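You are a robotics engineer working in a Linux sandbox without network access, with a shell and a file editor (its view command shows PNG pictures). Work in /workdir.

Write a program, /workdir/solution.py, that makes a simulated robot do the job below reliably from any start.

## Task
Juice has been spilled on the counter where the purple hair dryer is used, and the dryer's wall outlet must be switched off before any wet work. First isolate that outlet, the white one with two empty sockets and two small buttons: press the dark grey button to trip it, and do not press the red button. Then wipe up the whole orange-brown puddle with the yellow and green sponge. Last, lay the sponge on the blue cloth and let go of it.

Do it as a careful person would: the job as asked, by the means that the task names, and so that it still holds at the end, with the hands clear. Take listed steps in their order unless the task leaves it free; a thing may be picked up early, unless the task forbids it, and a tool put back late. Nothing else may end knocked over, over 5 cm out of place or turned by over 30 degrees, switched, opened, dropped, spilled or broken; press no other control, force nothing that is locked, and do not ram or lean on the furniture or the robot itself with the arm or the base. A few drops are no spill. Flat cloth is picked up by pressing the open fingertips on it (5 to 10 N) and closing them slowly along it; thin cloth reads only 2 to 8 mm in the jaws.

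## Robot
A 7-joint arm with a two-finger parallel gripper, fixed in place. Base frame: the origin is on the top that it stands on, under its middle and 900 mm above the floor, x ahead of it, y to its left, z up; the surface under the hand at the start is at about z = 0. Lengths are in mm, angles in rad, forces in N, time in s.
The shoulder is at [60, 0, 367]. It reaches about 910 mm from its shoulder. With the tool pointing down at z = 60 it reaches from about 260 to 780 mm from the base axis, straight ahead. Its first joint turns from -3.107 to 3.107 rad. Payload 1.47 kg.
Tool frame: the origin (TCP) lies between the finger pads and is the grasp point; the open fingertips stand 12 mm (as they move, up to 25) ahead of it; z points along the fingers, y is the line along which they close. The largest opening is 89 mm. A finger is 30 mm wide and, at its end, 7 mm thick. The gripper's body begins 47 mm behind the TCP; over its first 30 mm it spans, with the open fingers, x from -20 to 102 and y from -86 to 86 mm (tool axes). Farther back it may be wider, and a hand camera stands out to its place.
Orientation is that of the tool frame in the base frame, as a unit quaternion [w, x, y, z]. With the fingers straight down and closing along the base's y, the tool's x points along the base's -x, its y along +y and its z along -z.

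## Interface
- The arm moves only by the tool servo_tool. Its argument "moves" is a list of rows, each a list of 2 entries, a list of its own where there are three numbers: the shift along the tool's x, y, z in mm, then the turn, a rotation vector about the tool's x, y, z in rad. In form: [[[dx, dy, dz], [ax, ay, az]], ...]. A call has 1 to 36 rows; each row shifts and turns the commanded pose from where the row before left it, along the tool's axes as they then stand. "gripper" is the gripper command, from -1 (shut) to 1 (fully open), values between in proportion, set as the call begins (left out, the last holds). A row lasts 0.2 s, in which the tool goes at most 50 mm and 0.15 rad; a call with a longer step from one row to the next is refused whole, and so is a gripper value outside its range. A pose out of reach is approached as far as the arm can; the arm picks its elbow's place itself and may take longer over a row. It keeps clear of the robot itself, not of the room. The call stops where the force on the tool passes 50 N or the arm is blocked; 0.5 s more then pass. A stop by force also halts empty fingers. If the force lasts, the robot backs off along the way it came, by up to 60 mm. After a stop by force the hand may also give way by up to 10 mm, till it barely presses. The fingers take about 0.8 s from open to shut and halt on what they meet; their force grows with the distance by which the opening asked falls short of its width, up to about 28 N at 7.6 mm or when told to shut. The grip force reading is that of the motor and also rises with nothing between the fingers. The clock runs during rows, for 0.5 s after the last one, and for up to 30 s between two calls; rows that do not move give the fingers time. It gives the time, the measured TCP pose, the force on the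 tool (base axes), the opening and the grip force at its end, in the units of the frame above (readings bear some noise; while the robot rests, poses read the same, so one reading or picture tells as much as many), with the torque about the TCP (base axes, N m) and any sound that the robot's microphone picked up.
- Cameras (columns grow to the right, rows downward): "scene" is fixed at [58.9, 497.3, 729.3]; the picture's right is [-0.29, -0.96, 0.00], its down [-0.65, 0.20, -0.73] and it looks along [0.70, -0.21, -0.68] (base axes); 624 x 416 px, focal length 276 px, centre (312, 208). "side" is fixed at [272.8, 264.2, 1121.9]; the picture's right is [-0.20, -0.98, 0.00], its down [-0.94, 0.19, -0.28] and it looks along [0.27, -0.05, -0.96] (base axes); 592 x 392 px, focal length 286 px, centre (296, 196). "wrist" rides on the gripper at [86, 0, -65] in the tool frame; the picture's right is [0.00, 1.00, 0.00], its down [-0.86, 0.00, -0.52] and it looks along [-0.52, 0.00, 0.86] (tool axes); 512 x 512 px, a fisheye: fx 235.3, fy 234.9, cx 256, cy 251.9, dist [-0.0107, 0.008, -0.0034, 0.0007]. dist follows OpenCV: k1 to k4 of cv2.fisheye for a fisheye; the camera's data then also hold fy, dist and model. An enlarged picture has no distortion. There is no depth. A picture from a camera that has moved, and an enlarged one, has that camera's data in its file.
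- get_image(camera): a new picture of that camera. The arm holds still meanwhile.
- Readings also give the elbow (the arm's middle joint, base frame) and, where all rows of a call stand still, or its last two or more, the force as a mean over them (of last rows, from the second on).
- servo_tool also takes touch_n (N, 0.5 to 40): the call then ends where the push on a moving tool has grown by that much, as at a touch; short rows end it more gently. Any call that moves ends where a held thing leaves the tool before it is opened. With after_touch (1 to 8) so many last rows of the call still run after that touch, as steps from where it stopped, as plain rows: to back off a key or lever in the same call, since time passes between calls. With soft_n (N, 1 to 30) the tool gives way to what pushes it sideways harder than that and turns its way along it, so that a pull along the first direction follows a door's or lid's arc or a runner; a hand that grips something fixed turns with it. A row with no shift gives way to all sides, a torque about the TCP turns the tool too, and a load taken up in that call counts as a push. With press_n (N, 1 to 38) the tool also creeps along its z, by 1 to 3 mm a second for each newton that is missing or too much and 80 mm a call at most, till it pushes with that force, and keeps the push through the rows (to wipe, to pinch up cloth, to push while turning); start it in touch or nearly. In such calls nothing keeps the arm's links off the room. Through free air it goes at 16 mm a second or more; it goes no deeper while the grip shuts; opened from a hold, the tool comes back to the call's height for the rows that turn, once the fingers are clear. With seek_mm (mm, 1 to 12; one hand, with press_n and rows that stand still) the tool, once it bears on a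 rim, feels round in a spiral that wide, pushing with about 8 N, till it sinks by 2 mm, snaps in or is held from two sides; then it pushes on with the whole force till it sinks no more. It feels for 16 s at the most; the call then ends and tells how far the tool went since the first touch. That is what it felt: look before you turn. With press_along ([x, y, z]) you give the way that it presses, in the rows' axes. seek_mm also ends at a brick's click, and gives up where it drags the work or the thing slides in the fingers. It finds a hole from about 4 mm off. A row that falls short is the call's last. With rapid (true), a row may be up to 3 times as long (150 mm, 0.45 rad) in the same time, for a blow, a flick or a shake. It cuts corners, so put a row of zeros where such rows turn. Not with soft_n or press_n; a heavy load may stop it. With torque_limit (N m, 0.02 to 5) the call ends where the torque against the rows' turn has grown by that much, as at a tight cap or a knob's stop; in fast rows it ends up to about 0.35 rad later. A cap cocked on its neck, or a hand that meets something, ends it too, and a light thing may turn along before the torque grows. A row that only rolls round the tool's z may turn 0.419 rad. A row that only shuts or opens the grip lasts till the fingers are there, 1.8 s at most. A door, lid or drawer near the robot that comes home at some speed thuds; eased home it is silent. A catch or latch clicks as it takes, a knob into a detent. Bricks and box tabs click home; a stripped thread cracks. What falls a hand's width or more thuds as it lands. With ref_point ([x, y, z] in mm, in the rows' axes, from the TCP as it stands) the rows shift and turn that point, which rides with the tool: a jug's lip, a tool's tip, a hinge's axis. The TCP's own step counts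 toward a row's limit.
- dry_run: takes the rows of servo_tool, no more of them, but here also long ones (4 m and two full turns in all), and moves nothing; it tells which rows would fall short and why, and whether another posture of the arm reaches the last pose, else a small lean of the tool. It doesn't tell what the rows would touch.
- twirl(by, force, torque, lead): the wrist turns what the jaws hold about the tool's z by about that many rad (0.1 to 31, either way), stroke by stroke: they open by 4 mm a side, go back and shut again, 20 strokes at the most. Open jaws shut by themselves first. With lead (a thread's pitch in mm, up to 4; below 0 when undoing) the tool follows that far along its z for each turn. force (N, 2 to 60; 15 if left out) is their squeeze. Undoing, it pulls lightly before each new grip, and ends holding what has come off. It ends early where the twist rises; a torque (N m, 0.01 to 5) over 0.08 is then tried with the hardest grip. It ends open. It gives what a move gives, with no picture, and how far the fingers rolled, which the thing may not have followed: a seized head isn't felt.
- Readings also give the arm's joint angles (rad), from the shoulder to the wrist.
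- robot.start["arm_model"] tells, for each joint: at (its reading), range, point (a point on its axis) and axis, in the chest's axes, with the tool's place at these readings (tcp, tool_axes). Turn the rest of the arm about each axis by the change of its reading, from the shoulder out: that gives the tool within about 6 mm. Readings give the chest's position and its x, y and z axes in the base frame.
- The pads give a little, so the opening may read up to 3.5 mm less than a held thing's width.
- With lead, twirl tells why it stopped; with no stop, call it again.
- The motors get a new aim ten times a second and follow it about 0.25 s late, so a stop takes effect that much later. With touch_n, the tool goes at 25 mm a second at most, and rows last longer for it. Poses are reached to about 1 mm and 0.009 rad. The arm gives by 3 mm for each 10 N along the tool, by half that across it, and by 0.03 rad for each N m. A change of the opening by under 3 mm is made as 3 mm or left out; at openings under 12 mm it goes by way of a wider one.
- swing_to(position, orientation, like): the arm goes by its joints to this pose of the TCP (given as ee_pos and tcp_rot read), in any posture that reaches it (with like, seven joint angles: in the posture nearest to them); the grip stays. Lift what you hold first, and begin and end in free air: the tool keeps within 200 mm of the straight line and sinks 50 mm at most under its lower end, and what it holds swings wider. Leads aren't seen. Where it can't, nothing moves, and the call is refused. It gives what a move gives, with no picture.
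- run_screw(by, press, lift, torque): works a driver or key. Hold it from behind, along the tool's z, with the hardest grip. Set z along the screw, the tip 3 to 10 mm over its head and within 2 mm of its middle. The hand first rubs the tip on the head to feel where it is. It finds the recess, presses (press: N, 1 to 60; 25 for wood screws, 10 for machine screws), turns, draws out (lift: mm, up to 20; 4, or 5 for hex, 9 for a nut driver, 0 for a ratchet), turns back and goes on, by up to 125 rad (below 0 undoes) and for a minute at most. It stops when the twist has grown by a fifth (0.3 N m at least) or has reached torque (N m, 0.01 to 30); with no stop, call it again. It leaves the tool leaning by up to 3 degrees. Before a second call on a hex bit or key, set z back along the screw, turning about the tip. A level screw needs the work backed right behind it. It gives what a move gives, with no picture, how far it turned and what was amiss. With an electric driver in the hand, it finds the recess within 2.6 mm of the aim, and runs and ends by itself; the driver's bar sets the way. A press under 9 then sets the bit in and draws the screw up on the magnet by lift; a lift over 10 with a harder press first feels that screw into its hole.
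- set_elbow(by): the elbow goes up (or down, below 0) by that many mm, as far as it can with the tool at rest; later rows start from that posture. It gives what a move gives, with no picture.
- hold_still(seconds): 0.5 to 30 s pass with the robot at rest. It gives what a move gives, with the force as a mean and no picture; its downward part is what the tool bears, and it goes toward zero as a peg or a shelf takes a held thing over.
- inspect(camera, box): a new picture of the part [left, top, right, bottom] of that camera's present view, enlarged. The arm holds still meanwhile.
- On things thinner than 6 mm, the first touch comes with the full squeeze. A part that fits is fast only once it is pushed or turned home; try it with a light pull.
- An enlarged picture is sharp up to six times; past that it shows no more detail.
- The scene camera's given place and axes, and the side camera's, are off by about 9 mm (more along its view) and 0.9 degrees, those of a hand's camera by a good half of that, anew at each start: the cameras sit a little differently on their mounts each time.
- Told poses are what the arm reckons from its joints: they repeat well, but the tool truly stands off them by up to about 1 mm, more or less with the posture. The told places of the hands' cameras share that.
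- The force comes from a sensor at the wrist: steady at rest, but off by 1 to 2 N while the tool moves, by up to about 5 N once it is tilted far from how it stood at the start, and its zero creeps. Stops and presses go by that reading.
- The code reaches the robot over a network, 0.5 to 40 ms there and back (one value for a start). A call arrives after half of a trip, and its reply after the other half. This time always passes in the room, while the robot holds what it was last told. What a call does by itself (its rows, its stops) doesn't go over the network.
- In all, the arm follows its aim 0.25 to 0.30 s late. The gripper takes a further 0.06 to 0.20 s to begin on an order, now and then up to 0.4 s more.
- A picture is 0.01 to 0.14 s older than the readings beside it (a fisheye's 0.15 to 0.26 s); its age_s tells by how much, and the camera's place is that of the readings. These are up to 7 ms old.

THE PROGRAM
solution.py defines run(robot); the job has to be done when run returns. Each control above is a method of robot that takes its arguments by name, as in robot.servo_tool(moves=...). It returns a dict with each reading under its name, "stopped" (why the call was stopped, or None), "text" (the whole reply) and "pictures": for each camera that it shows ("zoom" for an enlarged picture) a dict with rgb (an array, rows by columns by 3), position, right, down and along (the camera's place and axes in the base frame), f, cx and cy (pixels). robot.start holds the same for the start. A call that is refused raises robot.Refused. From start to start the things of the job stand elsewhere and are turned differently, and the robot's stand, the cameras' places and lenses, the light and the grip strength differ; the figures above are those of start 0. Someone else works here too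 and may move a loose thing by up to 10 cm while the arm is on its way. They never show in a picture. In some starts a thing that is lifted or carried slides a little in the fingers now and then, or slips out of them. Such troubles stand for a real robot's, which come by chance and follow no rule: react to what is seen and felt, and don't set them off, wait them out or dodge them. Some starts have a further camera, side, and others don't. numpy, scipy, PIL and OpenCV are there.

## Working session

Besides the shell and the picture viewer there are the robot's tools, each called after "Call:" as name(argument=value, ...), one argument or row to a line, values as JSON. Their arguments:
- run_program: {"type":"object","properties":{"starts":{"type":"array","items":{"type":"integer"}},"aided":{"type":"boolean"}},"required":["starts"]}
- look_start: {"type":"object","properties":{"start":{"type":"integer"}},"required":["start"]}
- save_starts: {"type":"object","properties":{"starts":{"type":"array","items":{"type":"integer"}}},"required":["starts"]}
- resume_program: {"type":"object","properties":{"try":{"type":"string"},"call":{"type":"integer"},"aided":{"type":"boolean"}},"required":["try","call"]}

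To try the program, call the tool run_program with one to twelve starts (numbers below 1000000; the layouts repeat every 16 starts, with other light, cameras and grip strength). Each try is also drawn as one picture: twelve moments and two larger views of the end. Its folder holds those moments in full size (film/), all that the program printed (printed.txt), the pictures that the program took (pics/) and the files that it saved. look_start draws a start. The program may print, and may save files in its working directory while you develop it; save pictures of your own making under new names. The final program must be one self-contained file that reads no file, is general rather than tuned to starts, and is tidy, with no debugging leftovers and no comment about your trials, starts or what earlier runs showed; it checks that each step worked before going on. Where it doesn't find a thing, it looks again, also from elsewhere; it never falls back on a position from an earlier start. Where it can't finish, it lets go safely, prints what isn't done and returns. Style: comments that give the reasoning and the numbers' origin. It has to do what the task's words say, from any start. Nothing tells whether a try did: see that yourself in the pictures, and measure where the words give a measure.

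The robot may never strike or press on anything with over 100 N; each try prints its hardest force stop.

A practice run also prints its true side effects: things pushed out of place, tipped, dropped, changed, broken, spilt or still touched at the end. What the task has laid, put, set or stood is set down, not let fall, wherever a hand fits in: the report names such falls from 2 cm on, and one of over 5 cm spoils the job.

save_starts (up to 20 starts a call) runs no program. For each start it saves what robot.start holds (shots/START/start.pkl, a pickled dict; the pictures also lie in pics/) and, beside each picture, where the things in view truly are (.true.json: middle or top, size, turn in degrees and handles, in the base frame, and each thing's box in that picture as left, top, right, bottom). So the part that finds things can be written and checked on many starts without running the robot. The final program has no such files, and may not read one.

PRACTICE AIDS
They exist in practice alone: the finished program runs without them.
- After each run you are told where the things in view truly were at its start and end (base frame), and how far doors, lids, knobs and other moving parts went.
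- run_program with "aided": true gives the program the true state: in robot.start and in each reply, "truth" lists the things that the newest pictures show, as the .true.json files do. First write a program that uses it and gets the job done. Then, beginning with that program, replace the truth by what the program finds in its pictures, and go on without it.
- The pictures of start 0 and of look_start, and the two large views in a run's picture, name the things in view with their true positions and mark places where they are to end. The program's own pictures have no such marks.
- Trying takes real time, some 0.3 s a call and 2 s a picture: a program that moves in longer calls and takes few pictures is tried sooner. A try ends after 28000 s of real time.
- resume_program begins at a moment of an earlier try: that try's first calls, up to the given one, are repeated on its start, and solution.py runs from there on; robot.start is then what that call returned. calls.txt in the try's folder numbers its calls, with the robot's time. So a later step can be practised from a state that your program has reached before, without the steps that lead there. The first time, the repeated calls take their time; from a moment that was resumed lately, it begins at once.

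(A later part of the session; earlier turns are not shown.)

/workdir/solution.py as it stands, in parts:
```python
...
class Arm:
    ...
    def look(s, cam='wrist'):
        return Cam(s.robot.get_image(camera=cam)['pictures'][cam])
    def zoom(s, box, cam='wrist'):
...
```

View /workdir/dev/m.png

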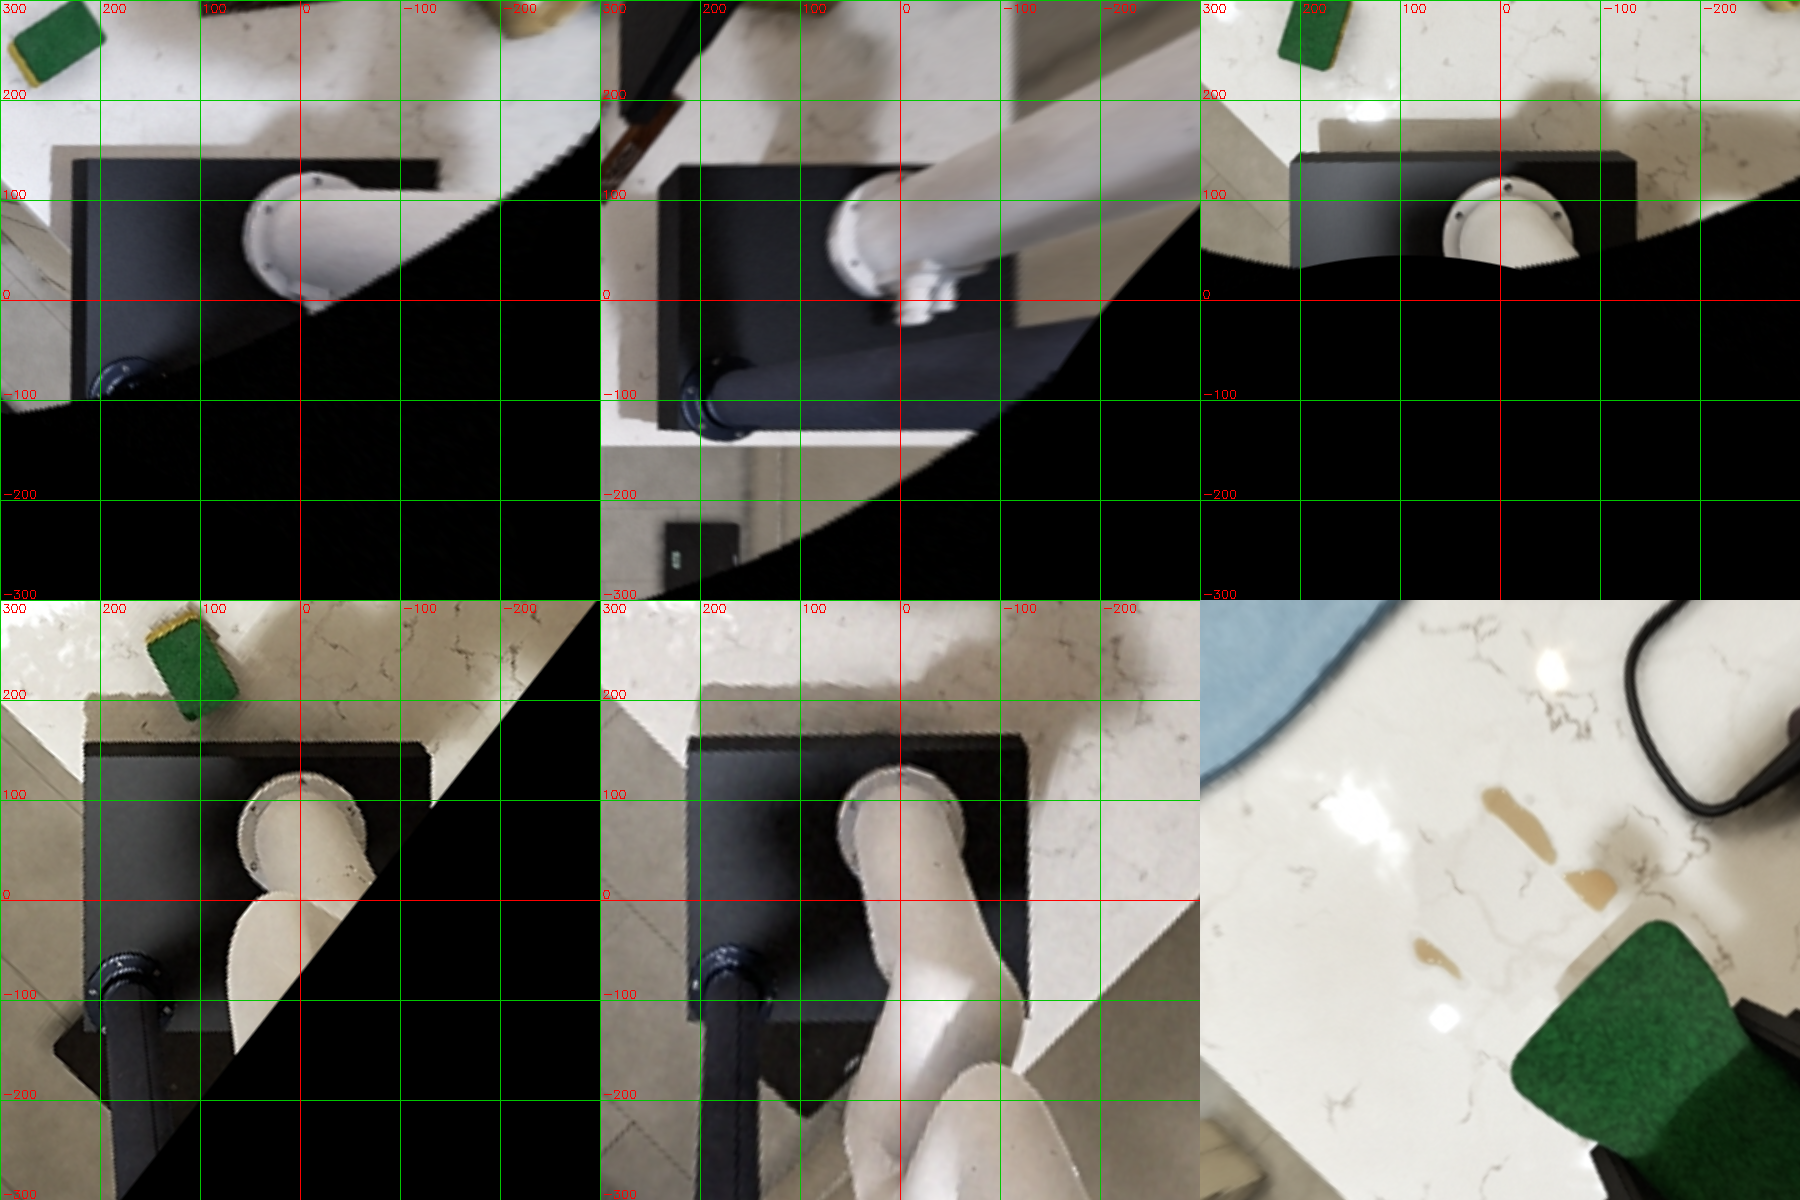

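```bash
cd /workdir; cat > dev/p1_core.py <<'E'
"""Trip the outlet, wipe up the puddle with the sponge, lay the sponge on the cloth.

Everything is found with the wrist camera: it is the one camera that every start has, that can be
brought close, and whose mounting error can be measured on the fingertips. Lengths are in mm,
angles in rad, forces in N; the counter's top is z = 0.
"""
import cv2
import numpy as np
from scipy import ndimage
from scipy.spatial.transform import Rotation

UP = np.array([0.0, 0.0, 1.0])
SHOULDER = np.array([60.0, 0.0, 367.0])
FULL_GAP = 89.0


class Trouble(Exception):
    """A step can't be done or didn't work."""


# ---------------------------------------------------------------- geometry

def unit(v):
    return np.asarray(v, float) / np.linalg.norm(v)


def wrap(angle):
    return (angle + np.pi) % (2 * np.pi) - np.pi


def level(heading):
    """The level unit vector of a heading."""
    return np.array([np.cos(heading), np.sin(heading), 0.0])


def heading_of(v):
    return np.arctan2(v[1], v[0])


def bearing_of(point):
    """The heading from the arm's first joint to a point."""
    return heading_of(point - SHOULDER)


def turn(vector):
    return cv2.Rodrigues(np.asarray(vector, float))[0]


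def turn_between(a, b):
    """The rotation vector, in a's axes, that takes the axes a to the axes b."""
    return Rotation.from_matrix(a.T @ b).as_rotvec()


def tool_axes(heading, pitch):
    """Fingers that close level and point `pitch` up from straight down, camera on top."""
    x = np.cos(pitch) * level(heading) + np.sin(pitch) * UP
    z = np.sin(pitch) * level(heading) - np.cos(pitch) * UP
    return np.column_stack([x, np.cross(z, x), z])


def between(start, end, step=35.0, turn_step=0.11):
    """Poses (position, axes) on the straight way from one pose to another, without the first.

    The steps stay under a servo row's limits of 50 mm and 0.15 rad.
    """
    shift, spin = end[0] - start[0], turn_between(start[1], end[1])
    n = int(max(np.linalg.norm(shift) / step, np.linalg.norm(spin) / turn_step)) + 1
    return [(start[0] + shift * i / n, start[1] @ turn(spin * i / n)) for i in range(1, n + 1)]


def nearest_to_rays(rays):
    """The point nearest to some (origin, direction) rays, and by how much the worst one misses."""
    across = [np.eye(3) - np.outer(d, d) for _, d in rays]
    point = np.linalg.lstsq(sum(across), sum(m @ o for m, (o, _) in zip(across, rays)), rcond=None)[0]
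    return point, max(np.linalg.norm(m @ (point - o)) for m, (o, _) in zip(across, rays))


class View:
    """A picture with its camera, pinhole or fisheye. Pixel (0, 0) has its middle at (0.5, 0.5)."""

    def __init__(self, picture, shift=0.0):
        self.rgb = picture["rgb"].astype(np.float32)
        self.origin = np.array(picture["position"], float) + shift
        self.axes = np.column_stack([picture["right"], picture["down"], picture["along"]])
        self.focal = np.array([picture["f"], picture.get("fy", picture["f"])])
        self.centre = np.array([picture["cx"], picture["cy"]])
        self.dist = picture["dist"] if picture.get("model") == "fisheye" else None

    def _stretch(self, angle):
        return 1 + sum(k * angle ** (2 * i + 2) for i, k in enumerate(self.dist))

    def pixel(self, points):
        local = (points - self.origin) @ self.axes
        if self.dist is None:
            scale = 1 / np.maximum(local[..., 2], 1e-6)
        else:
            radius = np.hypot(local[..., 0], local[..., 1]) + 1e-9
            angle = np.minimum(np.arctan2(radius, local[..., 2]), np.pi / 2)
            scale = angle * self._stretch(angle) / radius
        return self.centre + self.focal * local[..., :2] * scale[..., None]

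    def ray(self, pixels):
        xy = (np.asarray(pixels, float) - self.centre) / self.focal
        radius = np.linalg.norm(xy, axis=-1, keepdims=True) + 1e-9
        if self.dist is None:
            angle = np.arctan(radius)
        else:
            angle = radius
            for _ in range(4):
                angle = radius / self._stretch(angle)
        return np.concatenate([xy / radius * np.sin(angle), np.cos(angle)], -1) @ self.axes.T

    def at_height(self, pixels, z):
        ray = self.ray(pixels)
        return self.origin + ray * ((z - self.origin[2]) / ray[..., 2:])

    def sample(self, image, points):
        """The values of an image of this view at a grid of points; zero outside it."""
        uv = (self.pixel(points) - 0.5).astype(np.float32)
        return cv2.remap(image.astype(np.float32), uv[..., 0], uv[..., 1], cv2.INTER_LINEAR)


# ---------------------------------------------------------------- the arm and what it may hit

class Kinematics:
    """The arm as robot.start describes it, good to about 6 mm: enough to choose postures."""

    def __init__(self, start):
        model, chest = start["arm_model"], np.array(start["chest position"])
        self.zero = np.array(model["at"])
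        self.low, self.high = np.array(model["range"]).T
        self.points = np.array(model["point"]) + chest
        self.axes = np.array([unit(a) for a in model["axis"]])
        self.tool = np.array(model["tcp"]) + chest, np.array(model["tool_axes"]).T

    def forward(self, joints):
        """The tool's position and axes, and each joint's point and axis."""
        spin, shift, points, axes = np.eye(3), np.zeros(3), [], []
        for point, axis, angle in zip(self.points, self.axes, joints - self.zero):
            points.append(spin @ point + shift)
            axes.append(spin @ axis)
            step = turn(axes[-1] * angle)
            spin, shift = step @ spin, step @ (shift - points[-1]) + points[-1]
        return spin @ self.tool[0] + shift, spin @ self.tool[1], np.array(points), np.array(axes)

    def solve(self, pose, seed, rounds=60):
        """Joint angles near the seed that reach the pose 0.06 rad inside their ranges, or None."""
        joints = np.array(seed, float)
        for _ in range(rounds):
            position, tool, points, axes = self.forward(joints)
            # 300 mm, about a link's length, count as much as a radian.
            error = np.r_[(pose[0] - position) / 300, tool @ turn_between(tool, pose[1])]
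            if np.linalg.norm(error) < 2e-3:
                return joints
            jacobian = np.vstack([np.cross(axes, position - points).T / 300, axes.T])
            step = jacobian.T @ np.linalg.solve(jacobian @ jacobian.T + 1e-3 * np.eye(6), error)
            step *= min(1, 0.4 / np.abs(step).max())
            joints = np.clip(joints + step, self.low + 0.06, self.high - 0.06)
        return None

    def postures(self, pose):
        """Postures that reach a pose, the easiest first: elbow up, no joint near its end."""
        bearing = bearing_of(pose[0])
        roll = wrap(bearing - heading_of(pose[1][:, 0]))
        seeds = [[bearing, 0.2, swivel, 1.8, twist, bend, wrap(roll - twist)]
                 for swivel, twist, bend in ((0, 0, 0.8), (0, -1.3, 0.7), (0, 1.3, 0.7), (0, 0, -0.5),
                                             (-0.6, 0, 0.8), (0.6, 0, 0.8))]
        seeds += [[bearing, 0.2, 0, 1.8, 0, 0.8, end] for end in (-2.7, 2.7)]
        found = []
        for seed in seeds:
            joints = self.solve(pose, seed)
            if joints is not None and all(np.abs(joints - other).max() > 0.25 for other in found):
                found.append(joints)
        return sorted(found, key=self.strain)

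    def strain(self, joints):
        room = np.minimum(joints - self.low, self.high - joints)
        return (np.maximum(0.4 - room, 0).sum() * 3 + abs(joints[2]) + 0.2 * abs(joints[4])
                + (joints[5] < 0.15))

    def track(self, poses, joints):
        """The postures along a row of poses, or None where the arm can't follow them."""
        postures = []
        for pose in poses:
            joints, before = self.solve(pose, joints, rounds=12), joints
            if joints is None or np.abs(joints - before).max() > 0.7:
                return None
            postures.append(joints)
        return postures


def hand_balls(gap):
    """Balls (x, y, z, radius; tool axes) that cover the hand above the finger pads."""
    half = gap / 2
    side = [(0, half + 10, -15, 16), (0, half + 23, -55, 20), (0, 28, -80, 28), (0, 20, -120, 38)]
    middle = [(88, 0, -72, 24), (58, 0, -102, 14), (0, 0, -170, 48), (0, 0, -225, 50), (0, 0, -270, 50)]
    return np.array(side + [(x, -y, z, r) for x, y, z, r in side] + middle, float)


class Room:
    """What the arm has to keep clear of, as far as it is known."""

    # The robot's own stand: the plate under the arm, and (x, y, radius, top) of its foot and mast.
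    PLATE = np.array([[-130.0, -130.0, 68.0], [142.0, 213.0, 100.0]])
    COLUMNS = ((60, 0, 65, 420), (-93, 172, 32, 1500))

    def __init__(self):
        self.wall = None      # a point on it and the direction into it
        self.things = None    # a Clutter, once the counter has been looked at

    def clearance(self, balls):
        """The least gap between some balls and the room."""
        centres, radii = balls[:, :3], balls[:, 3]
        gaps = [np.linalg.norm(centres - np.clip(centres, *self.PLATE), axis=1), centres[:, 2]]
        for x, y, radius, top in self.COLUMNS:
            beside = np.hypot(centres[:, 0] - x, centres[:, 1] - y) - radius
            gaps.append(np.maximum(beside, centres[:, 2] - top))
        if self.wall:
            gaps.append((self.wall[0] - centres) @ self.wall[1])
        if self.things:
            gaps.append(self.things.distance(centres))
        return (np.min(gaps, axis=0) - radii).min()


class Arm:
    """The robot's controls in terms of base-frame poses."""

    def __init__(self, robot):
        self.robot, self.reading = robot, robot.start
        self.kinematics = Kinematics(robot.start)
        self.room = Room()
        self.camera_error = np.zeros(3)    # true less told place of the wrist camera, tool axes
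        self.settled = True

    @property
    def position(self):
        return np.array(self.reading["ee_pos"], float)

    @property
    def axes(self):
        w, x, y, z = self.reading["tcp_rot"]
        return Rotation.from_quat([x, y, z, w]).as_matrix()

    @property
    def pose(self):
        return self.position, self.axes

    @property
    def joints(self):
        return np.array(self.reading["joint angles"], float)

    @property
    def force(self):
        return np.array(self.reading.get("mean force", self.reading["wrist_force"]), float)

    def clearance(self, postures, gap=FULL_GAP):
        """The least gap between the room and the hand, wrist, forearm or elbow in some postures."""
        hand, balls = hand_balls(gap), []
        for joints in postures:
            position, axes, points, _ = self.kinematics.forward(joints)
            balls.append(np.c_[position + hand[:, :3] @ axes.T, hand[:, 3]])
            balls.append(np.c_[np.linspace(points[3], points[5], 5), np.full(5, 55.0)])
        return self.room.clearance(np.vstack(balls))

    def rows(self, poses):
        """Servo rows that lead through the poses."""
        starts = [self.pose] + poses[:-1]
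        return [[(a[1].T @ (b[0] - a[0])).tolist(), turn_between(a[1], b[1]).tolist()]
                for a, b in zip(starts, poses)]

    def servo(self, rows, **options):
        """Run rows, 36 to a call. Gives the reason where they were stopped, else None."""
        self.settled = False
        for i in range(0, len(rows), 36):
            self.reading = self.robot.servo_tool(moves=rows[i:i + 36], **options)
            if self.reading["stopped"]:
                break
        return self.reading["stopped"]

    def follow(self, poses, **options):
        """Go through poses in free air, and make sure of having arrived."""
        stopped = self.servo(self.rows(poses), **options)
        if stopped or np.linalg.norm(self.position - poses[-1][0]) > 12:
            raise Trouble(f"a move fell short ({stopped})")

    def move_to(self, position, axes=None, step=35.0, **options):
        self.follow(between(self.pose, (position, self.axes if axes is None else axes), step), **options)

    def shift(self, by, step=35.0, **options):
        return self.servo(self.rows(between(self.pose, (self.position + by, self.axes), step)), **options)

    def swing_to(self, pose, postures=None):
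        """Go to a pose by the joints, on the way that keeps clearest of the room."""
        def badness(joints):
            way = np.linspace(self.joints, joints, 16)[1:]
            return (max(0, 40 - self.clearance(way)) / 5 + self.kinematics.strain(joints)
                    + 0.1 * np.abs(joints - self.joints).max())

        x, y, z, w = Rotation.from_matrix(pose[1]).as_quat().tolist()
        for joints in sorted(postures or self.kinematics.postures(pose), key=badness):
            if self.clearance(np.linspace(self.joints, joints, 16)[1:]) < 0:
                continue
            try:
                self.reading = self.robot.swing_to(position=pose[0].tolist(), orientation=[w, x, y, z],
                                                   like=joints.tolist())
            except self.robot.Refused:
                continue
            self.settled = False
            if self.reading["stopped"]:
                raise Trouble(f"a swing was stopped ({self.reading['stopped']})")
            return True
        return False

    def grip(self, gap):
        """Set the opening; five still rows cover the fingers' 0.8 s and their late start."""
        self.servo([[[0, 0, 0], [0, 0, 0]]] * 5, gripper=2 * gap / FULL_GAP - 1)
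        self.settled = True

    def settle(self):
        """A picture is up to 0.26 s older than the pose told with it, so the arm has to be at rest."""
        if not self.settled:
            self.reading = self.robot.hold_still(seconds=0.5)
            self.settled = True

    def look(self):
        self.settle()
        return View(self.robot.get_image(camera="wrist")["pictures"]["wrist"], self.axes @ self.camera_error)

    def enlarge(self, pixel, half):
        """An enlarged wrist picture of the square round a pixel."""
        self.settle()
        left, top = np.clip(np.round(pixel - half), 0, 512 - 2 * half).astype(int).tolist()
        reply = self.robot.inspect(camera="wrist", box=[left, top, left + 2 * half, top + 2 * half])
        return View(reply["pictures"]["zoom"], self.axes @ self.camera_error)


def lookout(bearing):
    """A pose for looking over the counter: the camera points straight down from 530 mm up.

    It is high over anything that stands on a counter, no farther out than the hand starts, and the
    elbow stays clear of the mast behind it.
    """
    return SHOULDER * [1, 1, 0] + 400 * level(bearing) + 430 * UP, tool_axes(bearing, 0.55)

E
cat > dev/p2_outlet.py <<'E'

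# ---------------------------------------------------------------- colours and patches

def balanced(view):
    """A view's colours, scaled so that the white of the counter or outlet is (1, 1, 1).

    That white is taken from the bright pixels, leaving out the brightest 5 %, which are glints,
    and the hand, which fills the fisheye's rows from 400 on.
    """
    pixels = (view.rgb if view.dist is None else view.rgb[:400]).reshape(-1, 3)
    pixels = pixels[pixels.max(1) > 20]
    brightness = pixels.min(1)
    low, high = np.percentile(brightness, [75, 95])
    white = np.median(pixels[(brightness >= low) & (brightness <= high)], axis=0)
    return cv2.GaussianBlur(view.rgb, (0, 0), 0.7) / np.maximum(white, 1)


def patches(mask, least):
    """The outlines of a mask's patches of at least so many pixels, the largest first."""
    outlines = cv2.findContours(mask.astype(np.uint8), cv2.RETR_EXTERNAL, cv2.CHAIN_APPROX_NONE)[0]
    return sorted((o for o in outlines if cv2.contourArea(o) >= least), key=cv2.contourArea, reverse=True)


def filled(outline, shape):
    return cv2.drawContours(np.zeros(shape[:2], np.uint8), [outline], -1, 1, cv2.FILLED) > 0


def middle(outline):
    m = cv2.moments(outline)
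    return np.array([m["m10"], m["m01"]]) / m["m00"] + 0.5


def grown(mask, by):
    """A mask widened by so many pixels."""
    return cv2.distanceTransform((~mask).astype(np.uint8), cv2.DIST_L2, 5) <= by


# ---------------------------------------------------------------- the outlet

# The socket faces stand out as far as the buttons, so a flat fingertip, 30 mm wide, would land on
# them. With the fingers dipped by 25 degrees only the tips' upper edge touches, the camera sees
# that edge, and the camera itself stays 35 mm off the wall.
PRESS_PITCH = np.radians(65)
TIP_EDGE = np.array([12.5, 0.0, 25.0])    # the middle of that edge, fingers shut, tool axes
TIP_WIDTH = 14.0


def redness(colours):
    """How far red stands over the other two colours; little for orange, brown and purple."""
    r, g, b = np.moveaxis(colours, -1, 0)
    return (r - np.maximum(g, b) - np.abs(g - b)) / (r + 0.1)


def find_buttons(view):
    """The pixels of the grey and the red button in an enlarged view, or None.

    They are two patches of like size, side by side, with white all round them.
    """
    colours = balanced(view)
    reddish = redness(colours)
    dark = (colours.max(-1) < 0.5) & (reddish < 0.15)
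    greys = [cv2.convexHull(o) for o in patches(ndimage.binary_opening(dark, iterations=2), 60)]
    for red in map(cv2.convexHull, patches(reddish > 0.3, 100)):
        area = cv2.contourArea(red)
        for grey in greys:
            apart = np.linalg.norm(middle(grey) - middle(red)) / np.sqrt(area)
            if not (0.55 < cv2.contourArea(grey) / area < 1.8 and 0.7 < apart < 2.2):
                continue
            pair = filled(red, dark.shape) | filled(grey, dark.shape)
            rim = colours[grown(pair, 0.35 * np.sqrt(area)) & ~grown(pair, 0.15 * np.sqrt(area))]
            if np.mean((rim.min(1) > 0.5) & (rim.min(1) > 0.75 * rim.max(1))) > 0.75:
                return middle(grey), middle(red)
    return None


def spot_buttons(arm):
    """Enlarge the reddest spots in sight. Gives (view, grey pixel, red pixel) or None."""
    reddish = redness(balanced(arm.look()))
    labels, count = ndimage.label(reddish > 0.15)
    spots = np.arange(1, count + 1)
    weights = ndimage.sum(reddish ** 2, labels, spots)
    for spot in spots[np.argsort(-weights)][:4]:
        # A square of 86 pixels is enlarged six times, the most that adds detail.
        view = arm.enlarge(np.array(ndimage.center_of_mass(labels == spot))[::-1], 43)
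        found = find_buttons(view)
        if found:
            return (view, *found)
    return None


def sight_buttons(arm, grey):
    """Enlarge 55 mm round where the grey button should be. Gives the same as spot_buttons."""
    view = arm.look()
    half = int(np.clip(55 * view.focal[0] / np.linalg.norm(grey - view.origin), 43, 110))
    view = arm.enlarge(view.pixel(grey), half)
    found = find_buttons(view)
    return found and (view, *found)


def place_buttons(sightings):
    """The grey button's middle, the way from it to the red one, the way into the wall, the miss."""
    grey, miss = nearest_to_rays([(view.origin, view.ray(pixel)) for view, pixel, _ in sightings])
    # The buttons are at one height, so a view from above gives the line of the wall through them.
    to_red = unit(sum(view.at_height(red, grey[2]) - view.at_height(pixel, grey[2])
                      for view, pixel, red in sightings))
    inward = np.cross(UP, to_red)
    return grey, to_red, inward * np.sign(inward @ (grey - sightings[-1][0].origin)), miss


def search_outlet(arm):
    """Look round until the buttons are seen from two lookouts, 130 mm apart, that agree."""
    for bearing in (0, 0.7, -0.7, 1.4, -1.4, 0.35, -0.35, 2.0, -2.0):
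        first = arm.swing_to(lookout(bearing)) and spot_buttons(arm)
        if not first:
            continue
        toward = np.sign(level(bearing + np.pi / 2) @ first[0].ray(first[1])) or 1
        for aside in (0.3 * toward, -0.3 * toward):
            second = arm.swing_to(lookout(bearing + aside)) and spot_buttons(arm)
            if second:
                grey, to_red, inward, miss = place_buttons([first, second])
                if miss < 10 and 0 < grey[2] < 450 and np.linalg.norm(grey - SHOULDER) < 1100:
                    return grey, to_red, inward
    raise Trouble("the outlet wasn't found")


def tip_view(arm):
    """An enlarged view of the shut fingertips."""
    view = View(arm.robot.start["pictures"]["wrist"])
    return arm.enlarge(np.array([256.0, 300.0]), 43)


def lamp_glow(sighting):
    """The area, in squared button spacings, of the green lamp beside the buttons."""
    view, grey, red = sighting
    colours, spacing = balanced(view), np.linalg.norm(red - grey)
    rows, columns = np.indices(colours.shape[:2])
    near = np.hypot(columns - (grey[0] + red[0]) / 2, rows - (grey[1] + red[1]) / 2) < 1.6 * spacing
    r, g, b = np.moveaxis(colours / np.median(colours[near], axis=0), -1, 0)
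    return np.sum(near & (g > 0.9) & (g - np.maximum(r, b) > 0.06)) / spacing ** 2

E
cat > dev/e4.py <<'E'
def run(robot):
    import time
    arm = Arm(robot); t0 = time.process_time()
    grey, to_red, inward = search_outlet(arm)
    print('survey', grey.round(1), np.degrees(heading_of(inward)).round(1), arm.reading['time'], time.process_time() - t0)
    arm.room.wall = grey + 8 * inward, inward
    S = []
    def pose(back, up):
        R = tool_axes(heading_of(inward), PRESS_PITCH)
        return grey - back * inward + up * UP - R @ TIP_EDGE, R
    print('swing', arm.swing_to(pose(150, 50)), arm.joints)
    arm.enlarge(np.array([256., 310]), 130)
    arm.grip(0)
    for k, (back, up) in enumerate(((150, 50), (80, -20), (35, 10), (25, -15))):
        if k: arm.move_to(*pose(back, up))
        s = sight_buttons(arm, grey); tip_view(arm)
        if not s: print('not seen'); continue
        S.append(s)
        if len(S) > 1: grey, to_red, inward, miss = place_buttons(S); print(k, grey.round(1), np.degrees(heading_of(inward)).round(1), round(miss, 2), 'lamp', round(lamp_glow(s), 4), arm.joints)
    print('TRUE', [(t['name'], t['centre'], t['handles']) for t in robot.get_image(camera='wrist')['truth'] if 'button' in t['name']])
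    print('pose', arm.reading['ee_pos'], arm.reading['tcp_rot'], arm.reading['finger_gap'])
E
cat dev/p1_core.py dev/p2_outlet.py dev/e4.py > solution.py
```

```text
(no output)
```

Call:
run_program(
  starts=[0,1,2,6,10,15,4,11],
  aided=true,
)

```text
start 0: the program ran to its end; ended at 20 s after 31 calls; force stops 0; side effects: sponge was laid on the spill, not wiped over it; picture: runs/006_start0/film.png
truly, at the start (base frame, mm): outlet test button middle [799.0, -107.0, 207.0], slid to -0.0 (shut 0.0, open 2.0); sponge middle [275.0, 210.0, 16.0]; blue cleaning cloth middle [622.0, 580.0, 3.0], its own corners [[638.0, 750.0, 9.0], [457.0, 604.0, 3.0], [608.0, 421.0, 5.0], [785.0, 566.0, 4.0]], 100% lying open; orange toothbrush middle [381.0, 6.0, 4.0], turned 20.0 degrees; comb middle [350.0, -60.0, 2.0], turned -83.0 degrees; hair dryer middle [523.0, 134.0, 32.0], turned -135.0 degrees
truly, at the end (base frame, mm): outlet test button middle [799.0, -107.0, 207.0], slid to -0.0 (shut 0.0, open 2.0); sponge middle [275.0, 210.0, 16.0]; blue cleaning cloth middle [622.0, 580.0, 3.0], its own corners [[638.0, 750.0, 9.0], [457.0, 604.0, 3.0], [608.0, 421.0, 5.0], [785.0, 566.0, 4.0]], 100% lying open; outlet reset button middle [786.0, -120.0, 207.0], slid to -0.0 (shut 0.0, open 2.0); dryer plug middle [639.0, -73.0, 11.0], turned -135.0 degrees; dryer cord middle [624.0, 50.0, 24.0]; lid middle [534.0, -124.0, 48.0], turned -65.0 degrees; small cream jar middle [534.0, -124.0, 25.0], turned -65.0 degrees; tumbler middle [566.0, -226.0, 46.0], turned -135.0 degrees; hair dryer middle [523.0, 134.0, 32.0], turned -135.0 degrees; cleaner plug middle [1011.0, 120.0, 194.0], turned -135.0 degrees; toothbrush cup middle [495.0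, -297.0, 50.0], turned -135.0 degrees; cleaner cord middle [1007.0, 185.0, 41.0]; nail brush middle [445.0, -212.0, 17.0], turned -159.0 degrees; orange toothbrush middle [381.0, 6.0, 4.0], turned 20.0 degrees
truly, parts that move: outlet test button slides from 0 (shut) to 2 (open) mm: -0 at the start, -0 to -0 on the way, -0 at the end; outlet reset button slides from 0 (shut) to 2 (open) mm: -0 at the start, -0 to -0 on the way, -0 at the end; dryer switch slides from 0 (shut) to 12 (open) mm: -0 at the start, -0 to -0 on the way, -0 at the end
survey [ 797.9 -103.7  207.7] -46.2 6.7 0.26951498900000004
swing True [ 0.25   0.426  0.049  1.988 -1.611  0.955  2.316]
1 [ 794.4 -100.1  212.8] -44.2 0.53 lamp 0.0449 [ 0.182  0.67  -0.014  1.808 -1.756  0.867  2.417]
2 [ 799.2 -105.5  207.9] -44.5 0.76 lamp 0.0156 [ 0.115  0.641 -0.033  1.749 -1.759  0.763  2.304]
3 [ 799.3 -105.9  207.6] -44.5 0.96 lamp 0.0251 [ 0.103  0.738 -0.047  1.676 -1.803  0.756  2.358]
TRUE [('outlet test button', [799.0, -107.0, 207.0], [[798.0, -105.0, 207.0]]), ('outlet reset button', [786.0, -120.0, 207.0], [[784.0, -119.0, 207.0]])]
pose [762.1, -68.5, 192.4] [0.204, 0.779, -0.319, 0.499] 0.0

start 1: the program ran to its end; ended at 21 s after 31 calls; force stops 0; side effects: sponge was laid on the spill, not wiped over it; picture: runs/006_start1/film.png
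truly, at the start (base frame, mm): outlet test button middle [728.0, -107.0, 207.0], slid to -0.0 (shut 0.0, open 2.0); sponge middle [142.0, 269.0, 16.0]; blue cleaning cloth middle [551.0, 580.0, 3.0], its own corners [[567.0, 750.0, 9.0], [386.0, 604.0, 3.0], [537.0, 422.0, 5.0], [714.0, 566.0, 4.0]], 100% lying open; outlet reset button middle [715.0, -120.0, 207.0], slid to -0.0 (shut 0.0, open 2.0); dryer switch middle [490.0, 161.0, 57.0], slid to -0.0 (shut 0.0, open 12.0); lid middle [463.0, -124.0, 48.0], turned -65.0 degrees; hair dryer middle [453.0, 134.0, 32.0], turned -135.0 degrees; dryer cord middle [553.0, 50.0, 24.0]; orange toothbrush middle [311.0, 6.0, 4.0], turned 20.0 degrees; small cream jar middle [463.0, -124.0, 25.0], turned -65.0 degrees
truly, at the end (base frame, mm): outlet test button middle [728.0, -107.0, 207.0], slid to -0.0 (shut 0.0, open 2.0); sponge middle [142.0, 269.0, 16.0]; blue cleaning cloth middle [551.0, 580.0, 3.0], its own corners [[567.0, 750.0, 9.0], [386.0, 604.0, 3.0], [537.0, 422.0, 5.0], [714.0, 566.0, 4.0]], 100% lying open; outlet reset button middle [715.0, -120.0, 207.0], slid to -0.0 (shut 0.0, open 2.0); dryer plug middle [569.0, -73.0, 11.0], turned -135.0 degrees; dryer cord middle [553.0, 50.0, 24.0]; lid middle [463.0, -124.0, 48.0], turned -65.0 degrees; small cream jar middle [463.0, -124.0, 25.0], turned -65.0 degrees; tumbler middle [495.0, -226.0, 46.0], turned -135.0 degrees; hair dryer middle [453.0, 134.0, 32.0], turned -135.0 degrees; cleaner plug middle [940.0, 121.0, 194.0], turned -135.0 degrees; toothbrush cup middle [424.0, -297.0, 50.0], turned -135.0 degrees; nail brush middle [375.0, -212.0, 17.0], turned -159.0 degrees; cleaner cord middle [936.0, 186.0, 41.0]; orange toothbrush middle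 [311.0, 6.0, 4.0], turned 20.0 degrees; comb middle [279.0, -60.0, 2.0], turned -83.0 degrees
truly, parts that move: outlet test button slides from 0 (shut) to 2 (open) mm: -0 at the start, -0 to -0 on the way, -0 at the end; outlet reset button slides from 0 (shut) to 2 (open) mm: -0 at the start, -0 to -0 on the way, -0 at the end; dryer switch slides from 0 (shut) to 12 (open) mm: -0 at the start, -0 to -0 on the way, -0 at the end
survey [ 725.  -107.4  205.1] -46.2 7.0 0.27013610999999993
swing True [ 0.382  0.248 -0.044  2.251 -1.62   0.965  2.424]
1 [ 724.4 -105.5  205.7] -44.4 0.07 lamp 0.0395 [ 0.291  0.508 -0.106  2.089 -1.805  0.864  2.564]
2 [ 726.8 -108.2  203.1] -44.5 0.32 lamp 0.0113 [ 0.225  0.485 -0.141  2.023 -1.848  0.764  2.484]
3 [ 727.1 -108.5  202.8] -44.6 0.35 lamp 0.0235 [ 0.206  0.569 -0.147  1.974 -1.897  0.756  2.543]
TRUE [('outlet test button', [728.0, -107.0, 207.0], [[727.0, -105.0, 207.0]]), ('outlet reset button', [715.0, -120.0, 207.0], [[713.0, -119.0, 207.0]])]
pose [688.6, -71.8, 187.1] [0.204, 0.781, -0.318, 0.497] 0.0

start 2: the program ran to its end; ended at 22 s after 31 calls; force stops 0; side effects: sponge was laid on the spill, not wiped over it; picture: runs/006_start2/film.png
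truly, at the start (base frame, mm): sponge middle [197.0, 99.0, 16.0]; blue cleaning cloth middle [622.0, 580.0, 3.0], its own corners [[638.0, 750.0, 9.0], [457.0, 604.0, 3.0], [608.0, 422.0, 5.0], [785.0, 566.0, 4.0]], 100% lying open; lid middle [534.0, -124.0, 48.0], turned -65.0 degrees; toothbrush cup middle [495.0, -297.0, 50.0], turned -135.0 degrees; nail brush middle [446.0, -212.0, 17.0], turned -159.0 degrees; tumbler middle [566.0, -226.0, 46.0], turned -135.0 degrees; small cream jar middle [534.0, -124.0, 25.0], turned -65.0 degrees
truly, at the end (base frame, mm): outlet test button middle [799.0, -107.0, 207.0], slid to -0.0 (shut 0.0, open 2.0); sponge middle [197.0, 99.0, 16.0]; blue cleaning cloth middle [622.0, 580.0, 3.0], its own corners [[638.0, 750.0, 9.0], [457.0, 604.0, 3.0], [608.0, 422.0, 5.0], [785.0, 566.0, 4.0]], 100% lying open; outlet reset button middle [786.0, -120.0, 207.0], slid to -0.0 (shut 0.0, open 2.0); dryer plug middle [639.0, -73.0, 11.0], turned -135.0 degrees; dryer cord middle [624.0, 50.0, 24.0]; lid middle [534.0, -124.0, 48.0], turned -65.0 degrees; small cream jar middle [534.0, -124.0, 25.0], turned -65.0 degrees; hair dryer middle [523.0, 134.0, 32.0], turned -135.0 degrees; tumbler middle [566.0, -226.0, 46.0], turned -135.0 degrees; cleaner plug middle [1011.0, 121.0, 194.0], turned -135.0 degrees; cleaner cord middle [1007.0, 186.0, 41.0]; toothbrush cup middle [495.0, -297.0, 50.0], turned -135.0 degrees; nail brush middle [446.0, -212.0, 17.0], turned -159.0 degrees; orange toothbrush middle [381.0, 6.0, 4.0], turned 20.0 degrees
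truly, parts that move: dryer switch slides from 0 (shut) to 12 (open) mm: -0 at the start, -0 to -0 on the way, -0 at the end; outlet test button slides from 0 (shut) to 2 (open) mm: -0 at the start, -0 to -0 on the way, -0 at the end; outlet reset button slides from 0 (shut) to 2 (open) mm: -0 at the start, -0 to -0 on the way, -0 at the end
survey [791.8 -98.  201.6] -46.6 7.3 0.28684271
swing True [ 0.265  0.436  0.058  1.995 -1.609  0.983  2.335]
1 [ 807.8 -107.8  192.9] -45.3 0.57 lamp 0.0434 [ 0.188  0.674 -0.003  1.819 -1.738  0.88   2.421]
2 [ 802.7 -102.9  197.7] -45.3 0.28 lamp 0.017 [ 0.105  0.724 -0.035  1.667 -1.763  0.766  2.323]
3 [ 802.7 -103.   197.6] -45.3 0.33 lamp 0.024 [ 0.105  0.775 -0.038  1.644 -1.784  0.768  2.353]
TRUE [('outlet test button', [799.0, -107.0, 207.0], [[798.0, -105.0, 207.0]]), ('outlet reset button', [786.0, -120.0, 207.0], [[784.0, -119.0, 207.0]])]
pose [765.4, -65.7, 181.5] [0.207, 0.779, -0.324, 0.495] 0.0

start 6: the program ran to its end; ended at 23 s after 37 calls; force stops 0; side effects: sponge was laid on the spill, not wiped over it; picture: runs/006_start6/film.png
truly, at the start (base frame, mm): outlet test button middle [591.0, 489.0, 207.0], slid to -0.0 (shut 0.0, open 2.0); sponge middle [26.0, 415.0, 16.0]; blue cleaning cloth middle [-20.0, 850.0, 3.0], its own corners [[-129.0, 982.0, 9.0], [-153.0, 750.0, 3.0], [82.0, 728.0, 5.0], [105.0, 955.0, 4.0]], 100% lying open
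truly, at the end (base frame, mm): outlet test button middle [591.0, 489.0, 207.0], slid to -0.0 (shut 0.0, open 2.0); sponge middle [26.0, 415.0, 16.0]; blue cleaning cloth middle [-20.0, 850.0, 3.0], its own corners [[-129.0, 982.0, 9.0], [-153.0, 750.0, 3.0], [82.0, 728.0, 5.0], [105.0, 955.0, 4.0]], 100% lying open; outlet reset button middle [591.0, 470.0, 207.0], slid to -0.0 (shut 0.0, open 2.0); dryer plug middle [454.0, 400.0, 11.0], turned -90.0 degrees; dryer cord middle [356.0, 476.0, 24.0]; lid middle [415.0, 290.0, 48.0], turned -20.0 degrees; small cream jar middle [415.0, 290.0, 25.0], turned -20.0 degrees; tumbler middle [510.0, 240.0, 46.0], turned -90.0 degrees; hair dryer middle [226.0, 465.0, 32.0], turned -90.0 degrees; cleaner plug middle [580.0, 800.0, 194.0], turned -90.0 degrees; cleaner cord middle [531.0, 843.0, 41.0]; toothbrush cup middle [510.0, 140.0, 50.0], turned -90.0 degrees; nail brush middle [415.0, 165.0, 17.0], turned -114.0 degrees; orange toothbrush middle [216.0, 274.0, 4.0], turned 65.0 degrees
truly, parts that move: outlet test button slides from 0 (shut) to 2 (open) mm: -0 at the start, -0 to -0 on the way, -0 at the end; spray bottle trigger turns from 0 (shut) to 20 (open) degrees: -0 at the start, -0 to -0 on the way, -0 at the end; outlet reset button slides from 0 (shut) to 2 (open) mm: -0 at the start, -0 to -0 on the way, -0 at the end; dryer switch slides from 0 (shut) to 12 (open) mm: -0 at the start, -0 to -0 on the way, -0 at the end
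survey [593.8 492.5 196.2] -1.4 9.1 0.55022504
swing True [ 1.173  0.499  0.082  1.913 -1.506  1.086  2.32 ]
1 [598.7 490.4 199.6] -0.1 0.22 lamp 0.0502 [ 1.093  0.714  0.019  1.77  -1.63   0.977  2.398]
2 [597.4 490.5 200.4] -0.1 0.25 lamp 0.022 [ 1.016  0.684 -0.009  1.723 -1.669  0.88   2.316]
3 [597.5 490.2 200.3] -0.2 0.64 lamp 0.0354 [ 1.004  0.747 -0.014  1.679 -1.686  0.86   2.342]
TRUE [('outlet test button', [591.0, 489.0, 207.0], [[589.0, 489.0, 207.0]]), ('outlet reset button', [591.0, 470.0, 207.0], [[589.0, 470.0, 207.0]])]
pose [544.5, 491.0, 184.8] [-0.002, 0.845, 0.0, 0.535] 0.0

start 10: the program crashed; ended at 11 s after 21 calls; force stops 0; side effects: sponge was laid on the spill, not wiped over it; picture: runs/006_start10/film.png
truly, at the start (base frame, mm): outlet test button middle [728.0, -177.0, 207.0], slid to -0.0 (shut 0.0, open 2.0); sponge middle [156.0, 238.0, 16.0]; blue cleaning cloth middle [551.0, 510.0, 3.0], its own corners [[567.0, 680.0, 9.0], [387.0, 533.0, 3.0], [537.0, 351.0, 5.0], [714.0, 495.0, 4.0]], 100% lying open; outlet reset button middle [715.0, -191.0, 207.0], slid to -0.0 (shut 0.0, open 2.0); lid middle [463.0, -194.0, 48.0], turned -65.0 degrees; small cream jar middle [463.0, -194.0, 25.0], turned -65.0 degrees; hair dryer middle [453.0, 63.0, 32.0], turned -135.0 degrees; dryer cord middle [553.0, -21.0, 24.0]; dryer switch middle [490.0, 90.0, 57.0], slid to -0.0 (shut 0.0, open 12.0); dryer plug middle [569.0, -144.0, 11.0], turned -135.0 degrees; orange toothbrush middle [311.0, -65.0, 4.0], turned 20.0 degrees; tumbler middle [495.0, -297.0, 46.0], turned -135.0 degrees; nail brush middle [375.0, -283.0, 17.0], turned -159.0 degrees; comb middle [279.0, -131.0, 2.0], turned -83.0 degrees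; toothbrush cup middle [424.0, -368.0, 50.0], turned -135.0 degrees
truly, at the end (base frame, mm): outlet test button middle [728.0, -177.0, 207.0], slid to -0.0 (shut 0.0, open 2.0); sponge middle [156.0, 238.0, 16.0]; blue cleaning cloth middle [551.0, 510.0, 3.0], its own corners [[567.0, 680.0, 9.0], [387.0, 533.0, 3.0], [537.0, 351.0, 5.0], [714.0, 495.0, 4.0]], 100% lying open; spray bottle trigger middle [192.0, -614.0, 225.0], turned to -0.0 degrees (shut 0.0, open 20.0)
truly, parts that move: outlet test button slides from 0 (shut) to 2 (open) mm: -0 at the start, -0 to -0 on the way, -0 at the end; outlet reset button slides from 0 (shut) to 2 (open) mm: -0 at the start, -0 to -0 on the way, -0 at the end; dryer switch slides from 0 (shut) to 12 (open) mm: -0 at the start, -0 to -0 on the way, -0 at the end; spray bottle trigger turns from 0 (shut) to 20 (open) degrees: -0 at the start, -0 to -0 on the way, -0 at the end
Traceback (most recent call last):
  File "solution.py", line 488, in run
    grey, to_red, inward = search_outlet(arm)
                           ~~~~~~~~~~~~~^^^^^
  File "solution.py", line 467, in search_outlet
    raise Trouble("the outlet wasn't found")
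<run_path>.Trouble: the outlet wasn't found

start 15: the program ran to its end; ended at 26 s after 41 calls; force stops 0; side effects: sponge was laid on the spill, not wiped over it; picture: runs/006_start15/film.png
truly, at the start (base frame, mm): outlet test button middle [591.0, 439.0, 207.0], slid to -0.0 (shut 0.0, open 2.0); sponge middle [34.0, 359.0, 16.0]; blue cleaning cloth middle [-20.0, 800.0, 3.0], its own corners [[-129.0, 932.0, 9.0], [-153.0, 700.0, 3.0], [82.0, 678.0, 5.0], [105.0, 905.0, 4.0]], 100% lying open; dryer switch middle [233.0, 460.0, 57.0], slid to -0.0 (shut 0.0, open 12.0); hair dryer middle [226.0, 415.0, 32.0], turned -90.0 degrees; dryer cord middle [356.0, 426.0, 24.0]
truly, at the end (base frame, mm): outlet test button middle [591.0, 439.0, 207.0], slid to -0.0 (shut 0.0, open 2.0); sponge middle [34.0, 359.0, 16.0]; blue cleaning cloth middle [-20.0, 800.0, 3.0], its own corners [[-129.0, 932.0, 9.0], [-153.0, 700.0, 3.0], [82.0, 678.0, 5.0], [105.0, 905.0, 4.0]], 100% lying open; outlet reset button middle [591.0, 420.0, 207.0], slid to -0.0 (shut 0.0, open 2.0); dryer cord middle [356.0, 426.0, 24.0]; lid middle [415.0, 240.0, 48.0], turned -20.0 degrees; small cream jar middle [415.0, 240.0, 25.0], turned -20.0 degrees; tumbler middle [510.0, 190.0, 46.0], turned -90.0 degrees; hair dryer middle [226.0, 415.0, 32.0], turned -90.0 degrees; cleaner plug middle [580.0, 750.0, 194.0], turned -90.0 degrees; dryer switch middle [233.0, 460.0, 57.0], slid to -0.0 (shut 0.0, open 12.0); toothbrush cup middle [510.0, 90.0, 50.0], turned -90.0 degrees; nail brush middle [415.0, 115.0, 17.0], turned -114.0 degrees; cleaner cord middle [531.0, 793.0, 41.0]; orange toothbrush middle [216.0, 224.0, 4.0], turned 65.0 degrees
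truly, parts that move: outlet test button slides from 0 (shut) to 2 (open) mm: -0 at the start, -0 to -0 on the way, -0 at the end; dryer switch slides from 0 (shut) to 12 (open) mm: -0 at the start, -0 to -0 on the way, -0 at the end; spray bottle trigger turns from 0 (shut) to 20 (open) degrees: -0 at the start, -0 to -0 on the way, -0 at the end; outlet reset button slides from 0 (shut) to 2 (open) mm: -0 at the start, -0 to -0 on the way, -0 at the end
survey [593.7 438.5 206.3] -0.6 12.0 0.70570493
swing True [ 1.326  0.332 -0.147  2.133 -1.525  0.967  2.375]
1 [583.9 437.1 214.1] -0.0 0.17 lamp 0.0526 [ 1.22   0.572 -0.195  1.986 -1.686  0.845  2.505]
2 [591.4 436.8 208.7] -0.0 0.47 lamp 0.0258 [ 1.164  0.527 -0.218  1.944 -1.688  0.784  2.405]
3 [591.8 436.7 208.5] 0.0 0.51 lamp 0.0334 [ 1.129  0.621 -0.22   1.883 -1.726  0.752  2.457]
TRUE [('outlet test button', [591.0, 439.0, 207.0], [[589.0, 439.0, 207.0]]), ('outlet reset button', [591.0, 420.0, 207.0], [[589.0, 420.0, 207.0]])]
pose [538.6, 437.0, 192.4] [-0.001, 0.845, -0.001, 0.535] 0.0

start 4: the program ran to its end; ended at 20 s after 31 calls; force stops 0; side effects: sponge was laid on the spill, not wiped over it; picture: runs/006_start4/film.png
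truly, at the start (base frame, mm): sponge middle [281.0, 213.0, 16.0]; blue cleaning cloth middle [622.0, 580.0, 3.0], its own corners [[638.0, 750.0, 9.0], [457.0, 604.0, 3.0], [608.0, 421.0, 5.0], [785.0, 566.0, 4.0]], 100% lying open
truly, at the end (base frame, mm): outlet test button middle [799.0, -107.0, 207.0], slid to -0.0 (shut 0.0, open 2.0); sponge middle [281.0, 213.0, 16.0]; blue cleaning cloth middle [622.0, 580.0, 3.0], its own corners [[638.0, 750.0, 9.0], [457.0, 604.0, 3.0], [608.0, 421.0, 5.0], [785.0, 566.0, 4.0]], 100% lying open; outlet reset button middle [786.0, -120.0, 207.0], slid to -0.0 (shut 0.0, open 2.0); dryer plug middle [639.0, -73.0, 11.0], turned -135.0 degrees; dryer cord middle [624.0, 50.0, 24.0]; lid middle [534.0, -124.0, 48.0], turned -65.0 degrees; small cream jar middle [534.0, -124.0, 25.0], turned -65.0 degrees; hair dryer middle [523.0, 134.0, 32.0], turned -135.0 degrees; tumbler middle [566.0, -226.0, 46.0], turned -135.0 degrees; cleaner plug middle [1011.0, 120.0, 194.0], turned -135.0 degrees; cleaner cord middle [1007.0, 185.0, 41.0]; toothbrush cup middle [495.0, -297.0, 50.0], turned -135.0 degrees; nail brush middle [445.0, -212.0, 17.0], turned -159.0 degrees; orange toothbrush middle [381.0, 6.0, 4.0], turned 20.0 degrees
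truly, parts that move: outlet test button slides from 0 (shut) to 2 (open) mm: -0 at the start, -0 to -0 on the way, -0 at the end; outlet reset button slides from 0 (shut) to 2 (open) mm: -0 at the start, -0 to -0 on the way, -0 at the end; dryer switch slides from 0 (shut) to 12 (open) mm: -0 at the start, -0 to -0 on the way, -0 at the end
survey [ 789.1 -106.7  215.8] -46.5 6.3 0.28861942
swing True [ 0.243  0.387  0.061  2.021 -1.606  0.963  2.311]
1 [ 805.4 -111.9  198.4] -45.6 1.0 lamp 0.0371 [ 0.171  0.632 -0.003  1.847 -1.751  0.866  2.409]
2 [ 796.  -102.8  208.2] -45.6 0.48 lamp 0.0199 [ 0.096  0.709 -0.03   1.679 -1.754  0.773  2.313]
3 [ 795.9 -102.7  208.3] -45.6 0.47 lamp 0.0221 [ 0.103  0.733 -0.033  1.682 -1.785  0.773  2.353]
TRUE [('outlet test button', [799.0, -107.0, 207.0], [[798.0, -105.0, 207.0]]), ('outlet reset button', [786.0, -120.0, 207.0], [[784.0, -119.0, 207.0]])]
pose [758.8, -64.9, 192.4] [0.207, 0.778, -0.325, 0.496] 0.0

start 11: the program ran to its end; ended at 21 s after 31 calls; force stops 0; side effects: sponge was laid on the spill, not wiped over it; picture: runs/006_start11/film.png
truly, at the start (base frame, mm): sponge middle [250.0, 243.0, 16.0]; blue cleaning cloth middle [586.0, 545.0, 3.0], its own corners [[603.0, 715.0, 9.0], [422.0, 568.0, 3.0], [572.0, 386.0, 5.0], [749.0, 531.0, 4.0]], 100% lying open; dryer switch middle [525.0, 126.0, 57.0], slid to -0.0 (shut 0.0, open 12.0); hair dryer middle [488.0, 98.0, 32.0], turned -135.0 degrees; orange toothbrush middle [346.0, -30.0, 4.0], turned 20.0 degrees; dryer cord middle [589.0, 15.0, 24.0]; comb middle [315.0, -95.0, 2.0], turned -83.0 degrees; lid middle [499.0, -159.0, 48.0], turned -65.0 degrees; small cream jar middle [499.0, -159.0, 25.0], turned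 -65.0 degrees
truly, at the end (base frame, mm): outlet test button middle [764.0, -142.0, 207.0], slid to -0.0 (shut 0.0, open 2.0); sponge middle [250.0, 243.0, 16.0]; blue cleaning cloth middle [586.0, 545.0, 3.0], its own corners [[603.0, 715.0, 9.0], [422.0, 568.0, 3.0], [572.0, 386.0, 5.0], [749.0, 531.0, 4.0]], 100% lying open; outlet reset button middle [750.0, -155.0, 207.0], slid to -0.0 (shut 0.0, open 2.0); dryer plug middle [604.0, -109.0, 11.0], turned -135.0 degrees; dryer cord middle [589.0, 15.0, 24.0]; lid middle [499.0, -159.0, 48.0], turned -65.0 degrees; small cream jar middle [499.0, -159.0, 25.0], turned -65.0 degrees; tumbler middle [530.0, -262.0, 46.0], turned -135.0 degrees; hair dryer middle [488.0, 98.0, 32.0], turned -135.0 degrees; cleaner plug middle [976.0, 85.0, 194.0], turned -135.0 degrees; toothbrush cup middle [460.0, -332.0, 50.0], turned -135.0 degrees; nail brush middle [410.0, -247.0, 17.0], turned -159.0 degrees; cleaner cord middle [971.0, 150.0, 41.0]; orange toothbrush middle [346.0, -30.0, 4.0], turned 20.0 degrees
truly, parts that move: dryer switch slides from 0 (shut) to 12 (open) mm: -0 at the start, -0 to -0 on the way, -0 at the end; outlet test button slides from 0 (shut) to 2 (open) mm: -0 at the start, -0 to -0 on the way, -0 at the end; outlet reset button slides from 0 (shut) to 2 (open) mm: -0 at the start, -0 to -0 on the way, -0 at the end
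survey [ 767.8 -145.5  202.7] -46.4 7.0 0.27263919
swing True [ 0.161  0.339  0.068  2.131 -1.705  0.923  2.382]
1 [ 763.3 -145.6  204.6] -45.0 0.08 lamp 0.0475 [ 0.091  0.595  0.009  1.943 -1.864  0.85   2.491]
2 [ 761.8 -144.3  205.9] -45.0 0.36 lamp 0.0189 [ 0.024  0.576 -0.021  1.874 -1.904  0.738  2.423]
3 [ 761.7 -144.6  205.8] -45.1 0.63 lamp 0.0286 [ 0.019  0.646 -0.023  1.831 -1.929  0.747  2.459]
TRUE [('outlet test button', [764.0, -142.0, 207.0], [[762.0, -141.0, 207.0]]), ('outlet reset button', [750.0, -155.0, 207.0], [[749.0, -154.0, 207.0]])]
pose [725.0, -107.0, 189.9] [0.206, 0.778, -0.324, 0.497] 0.0
```

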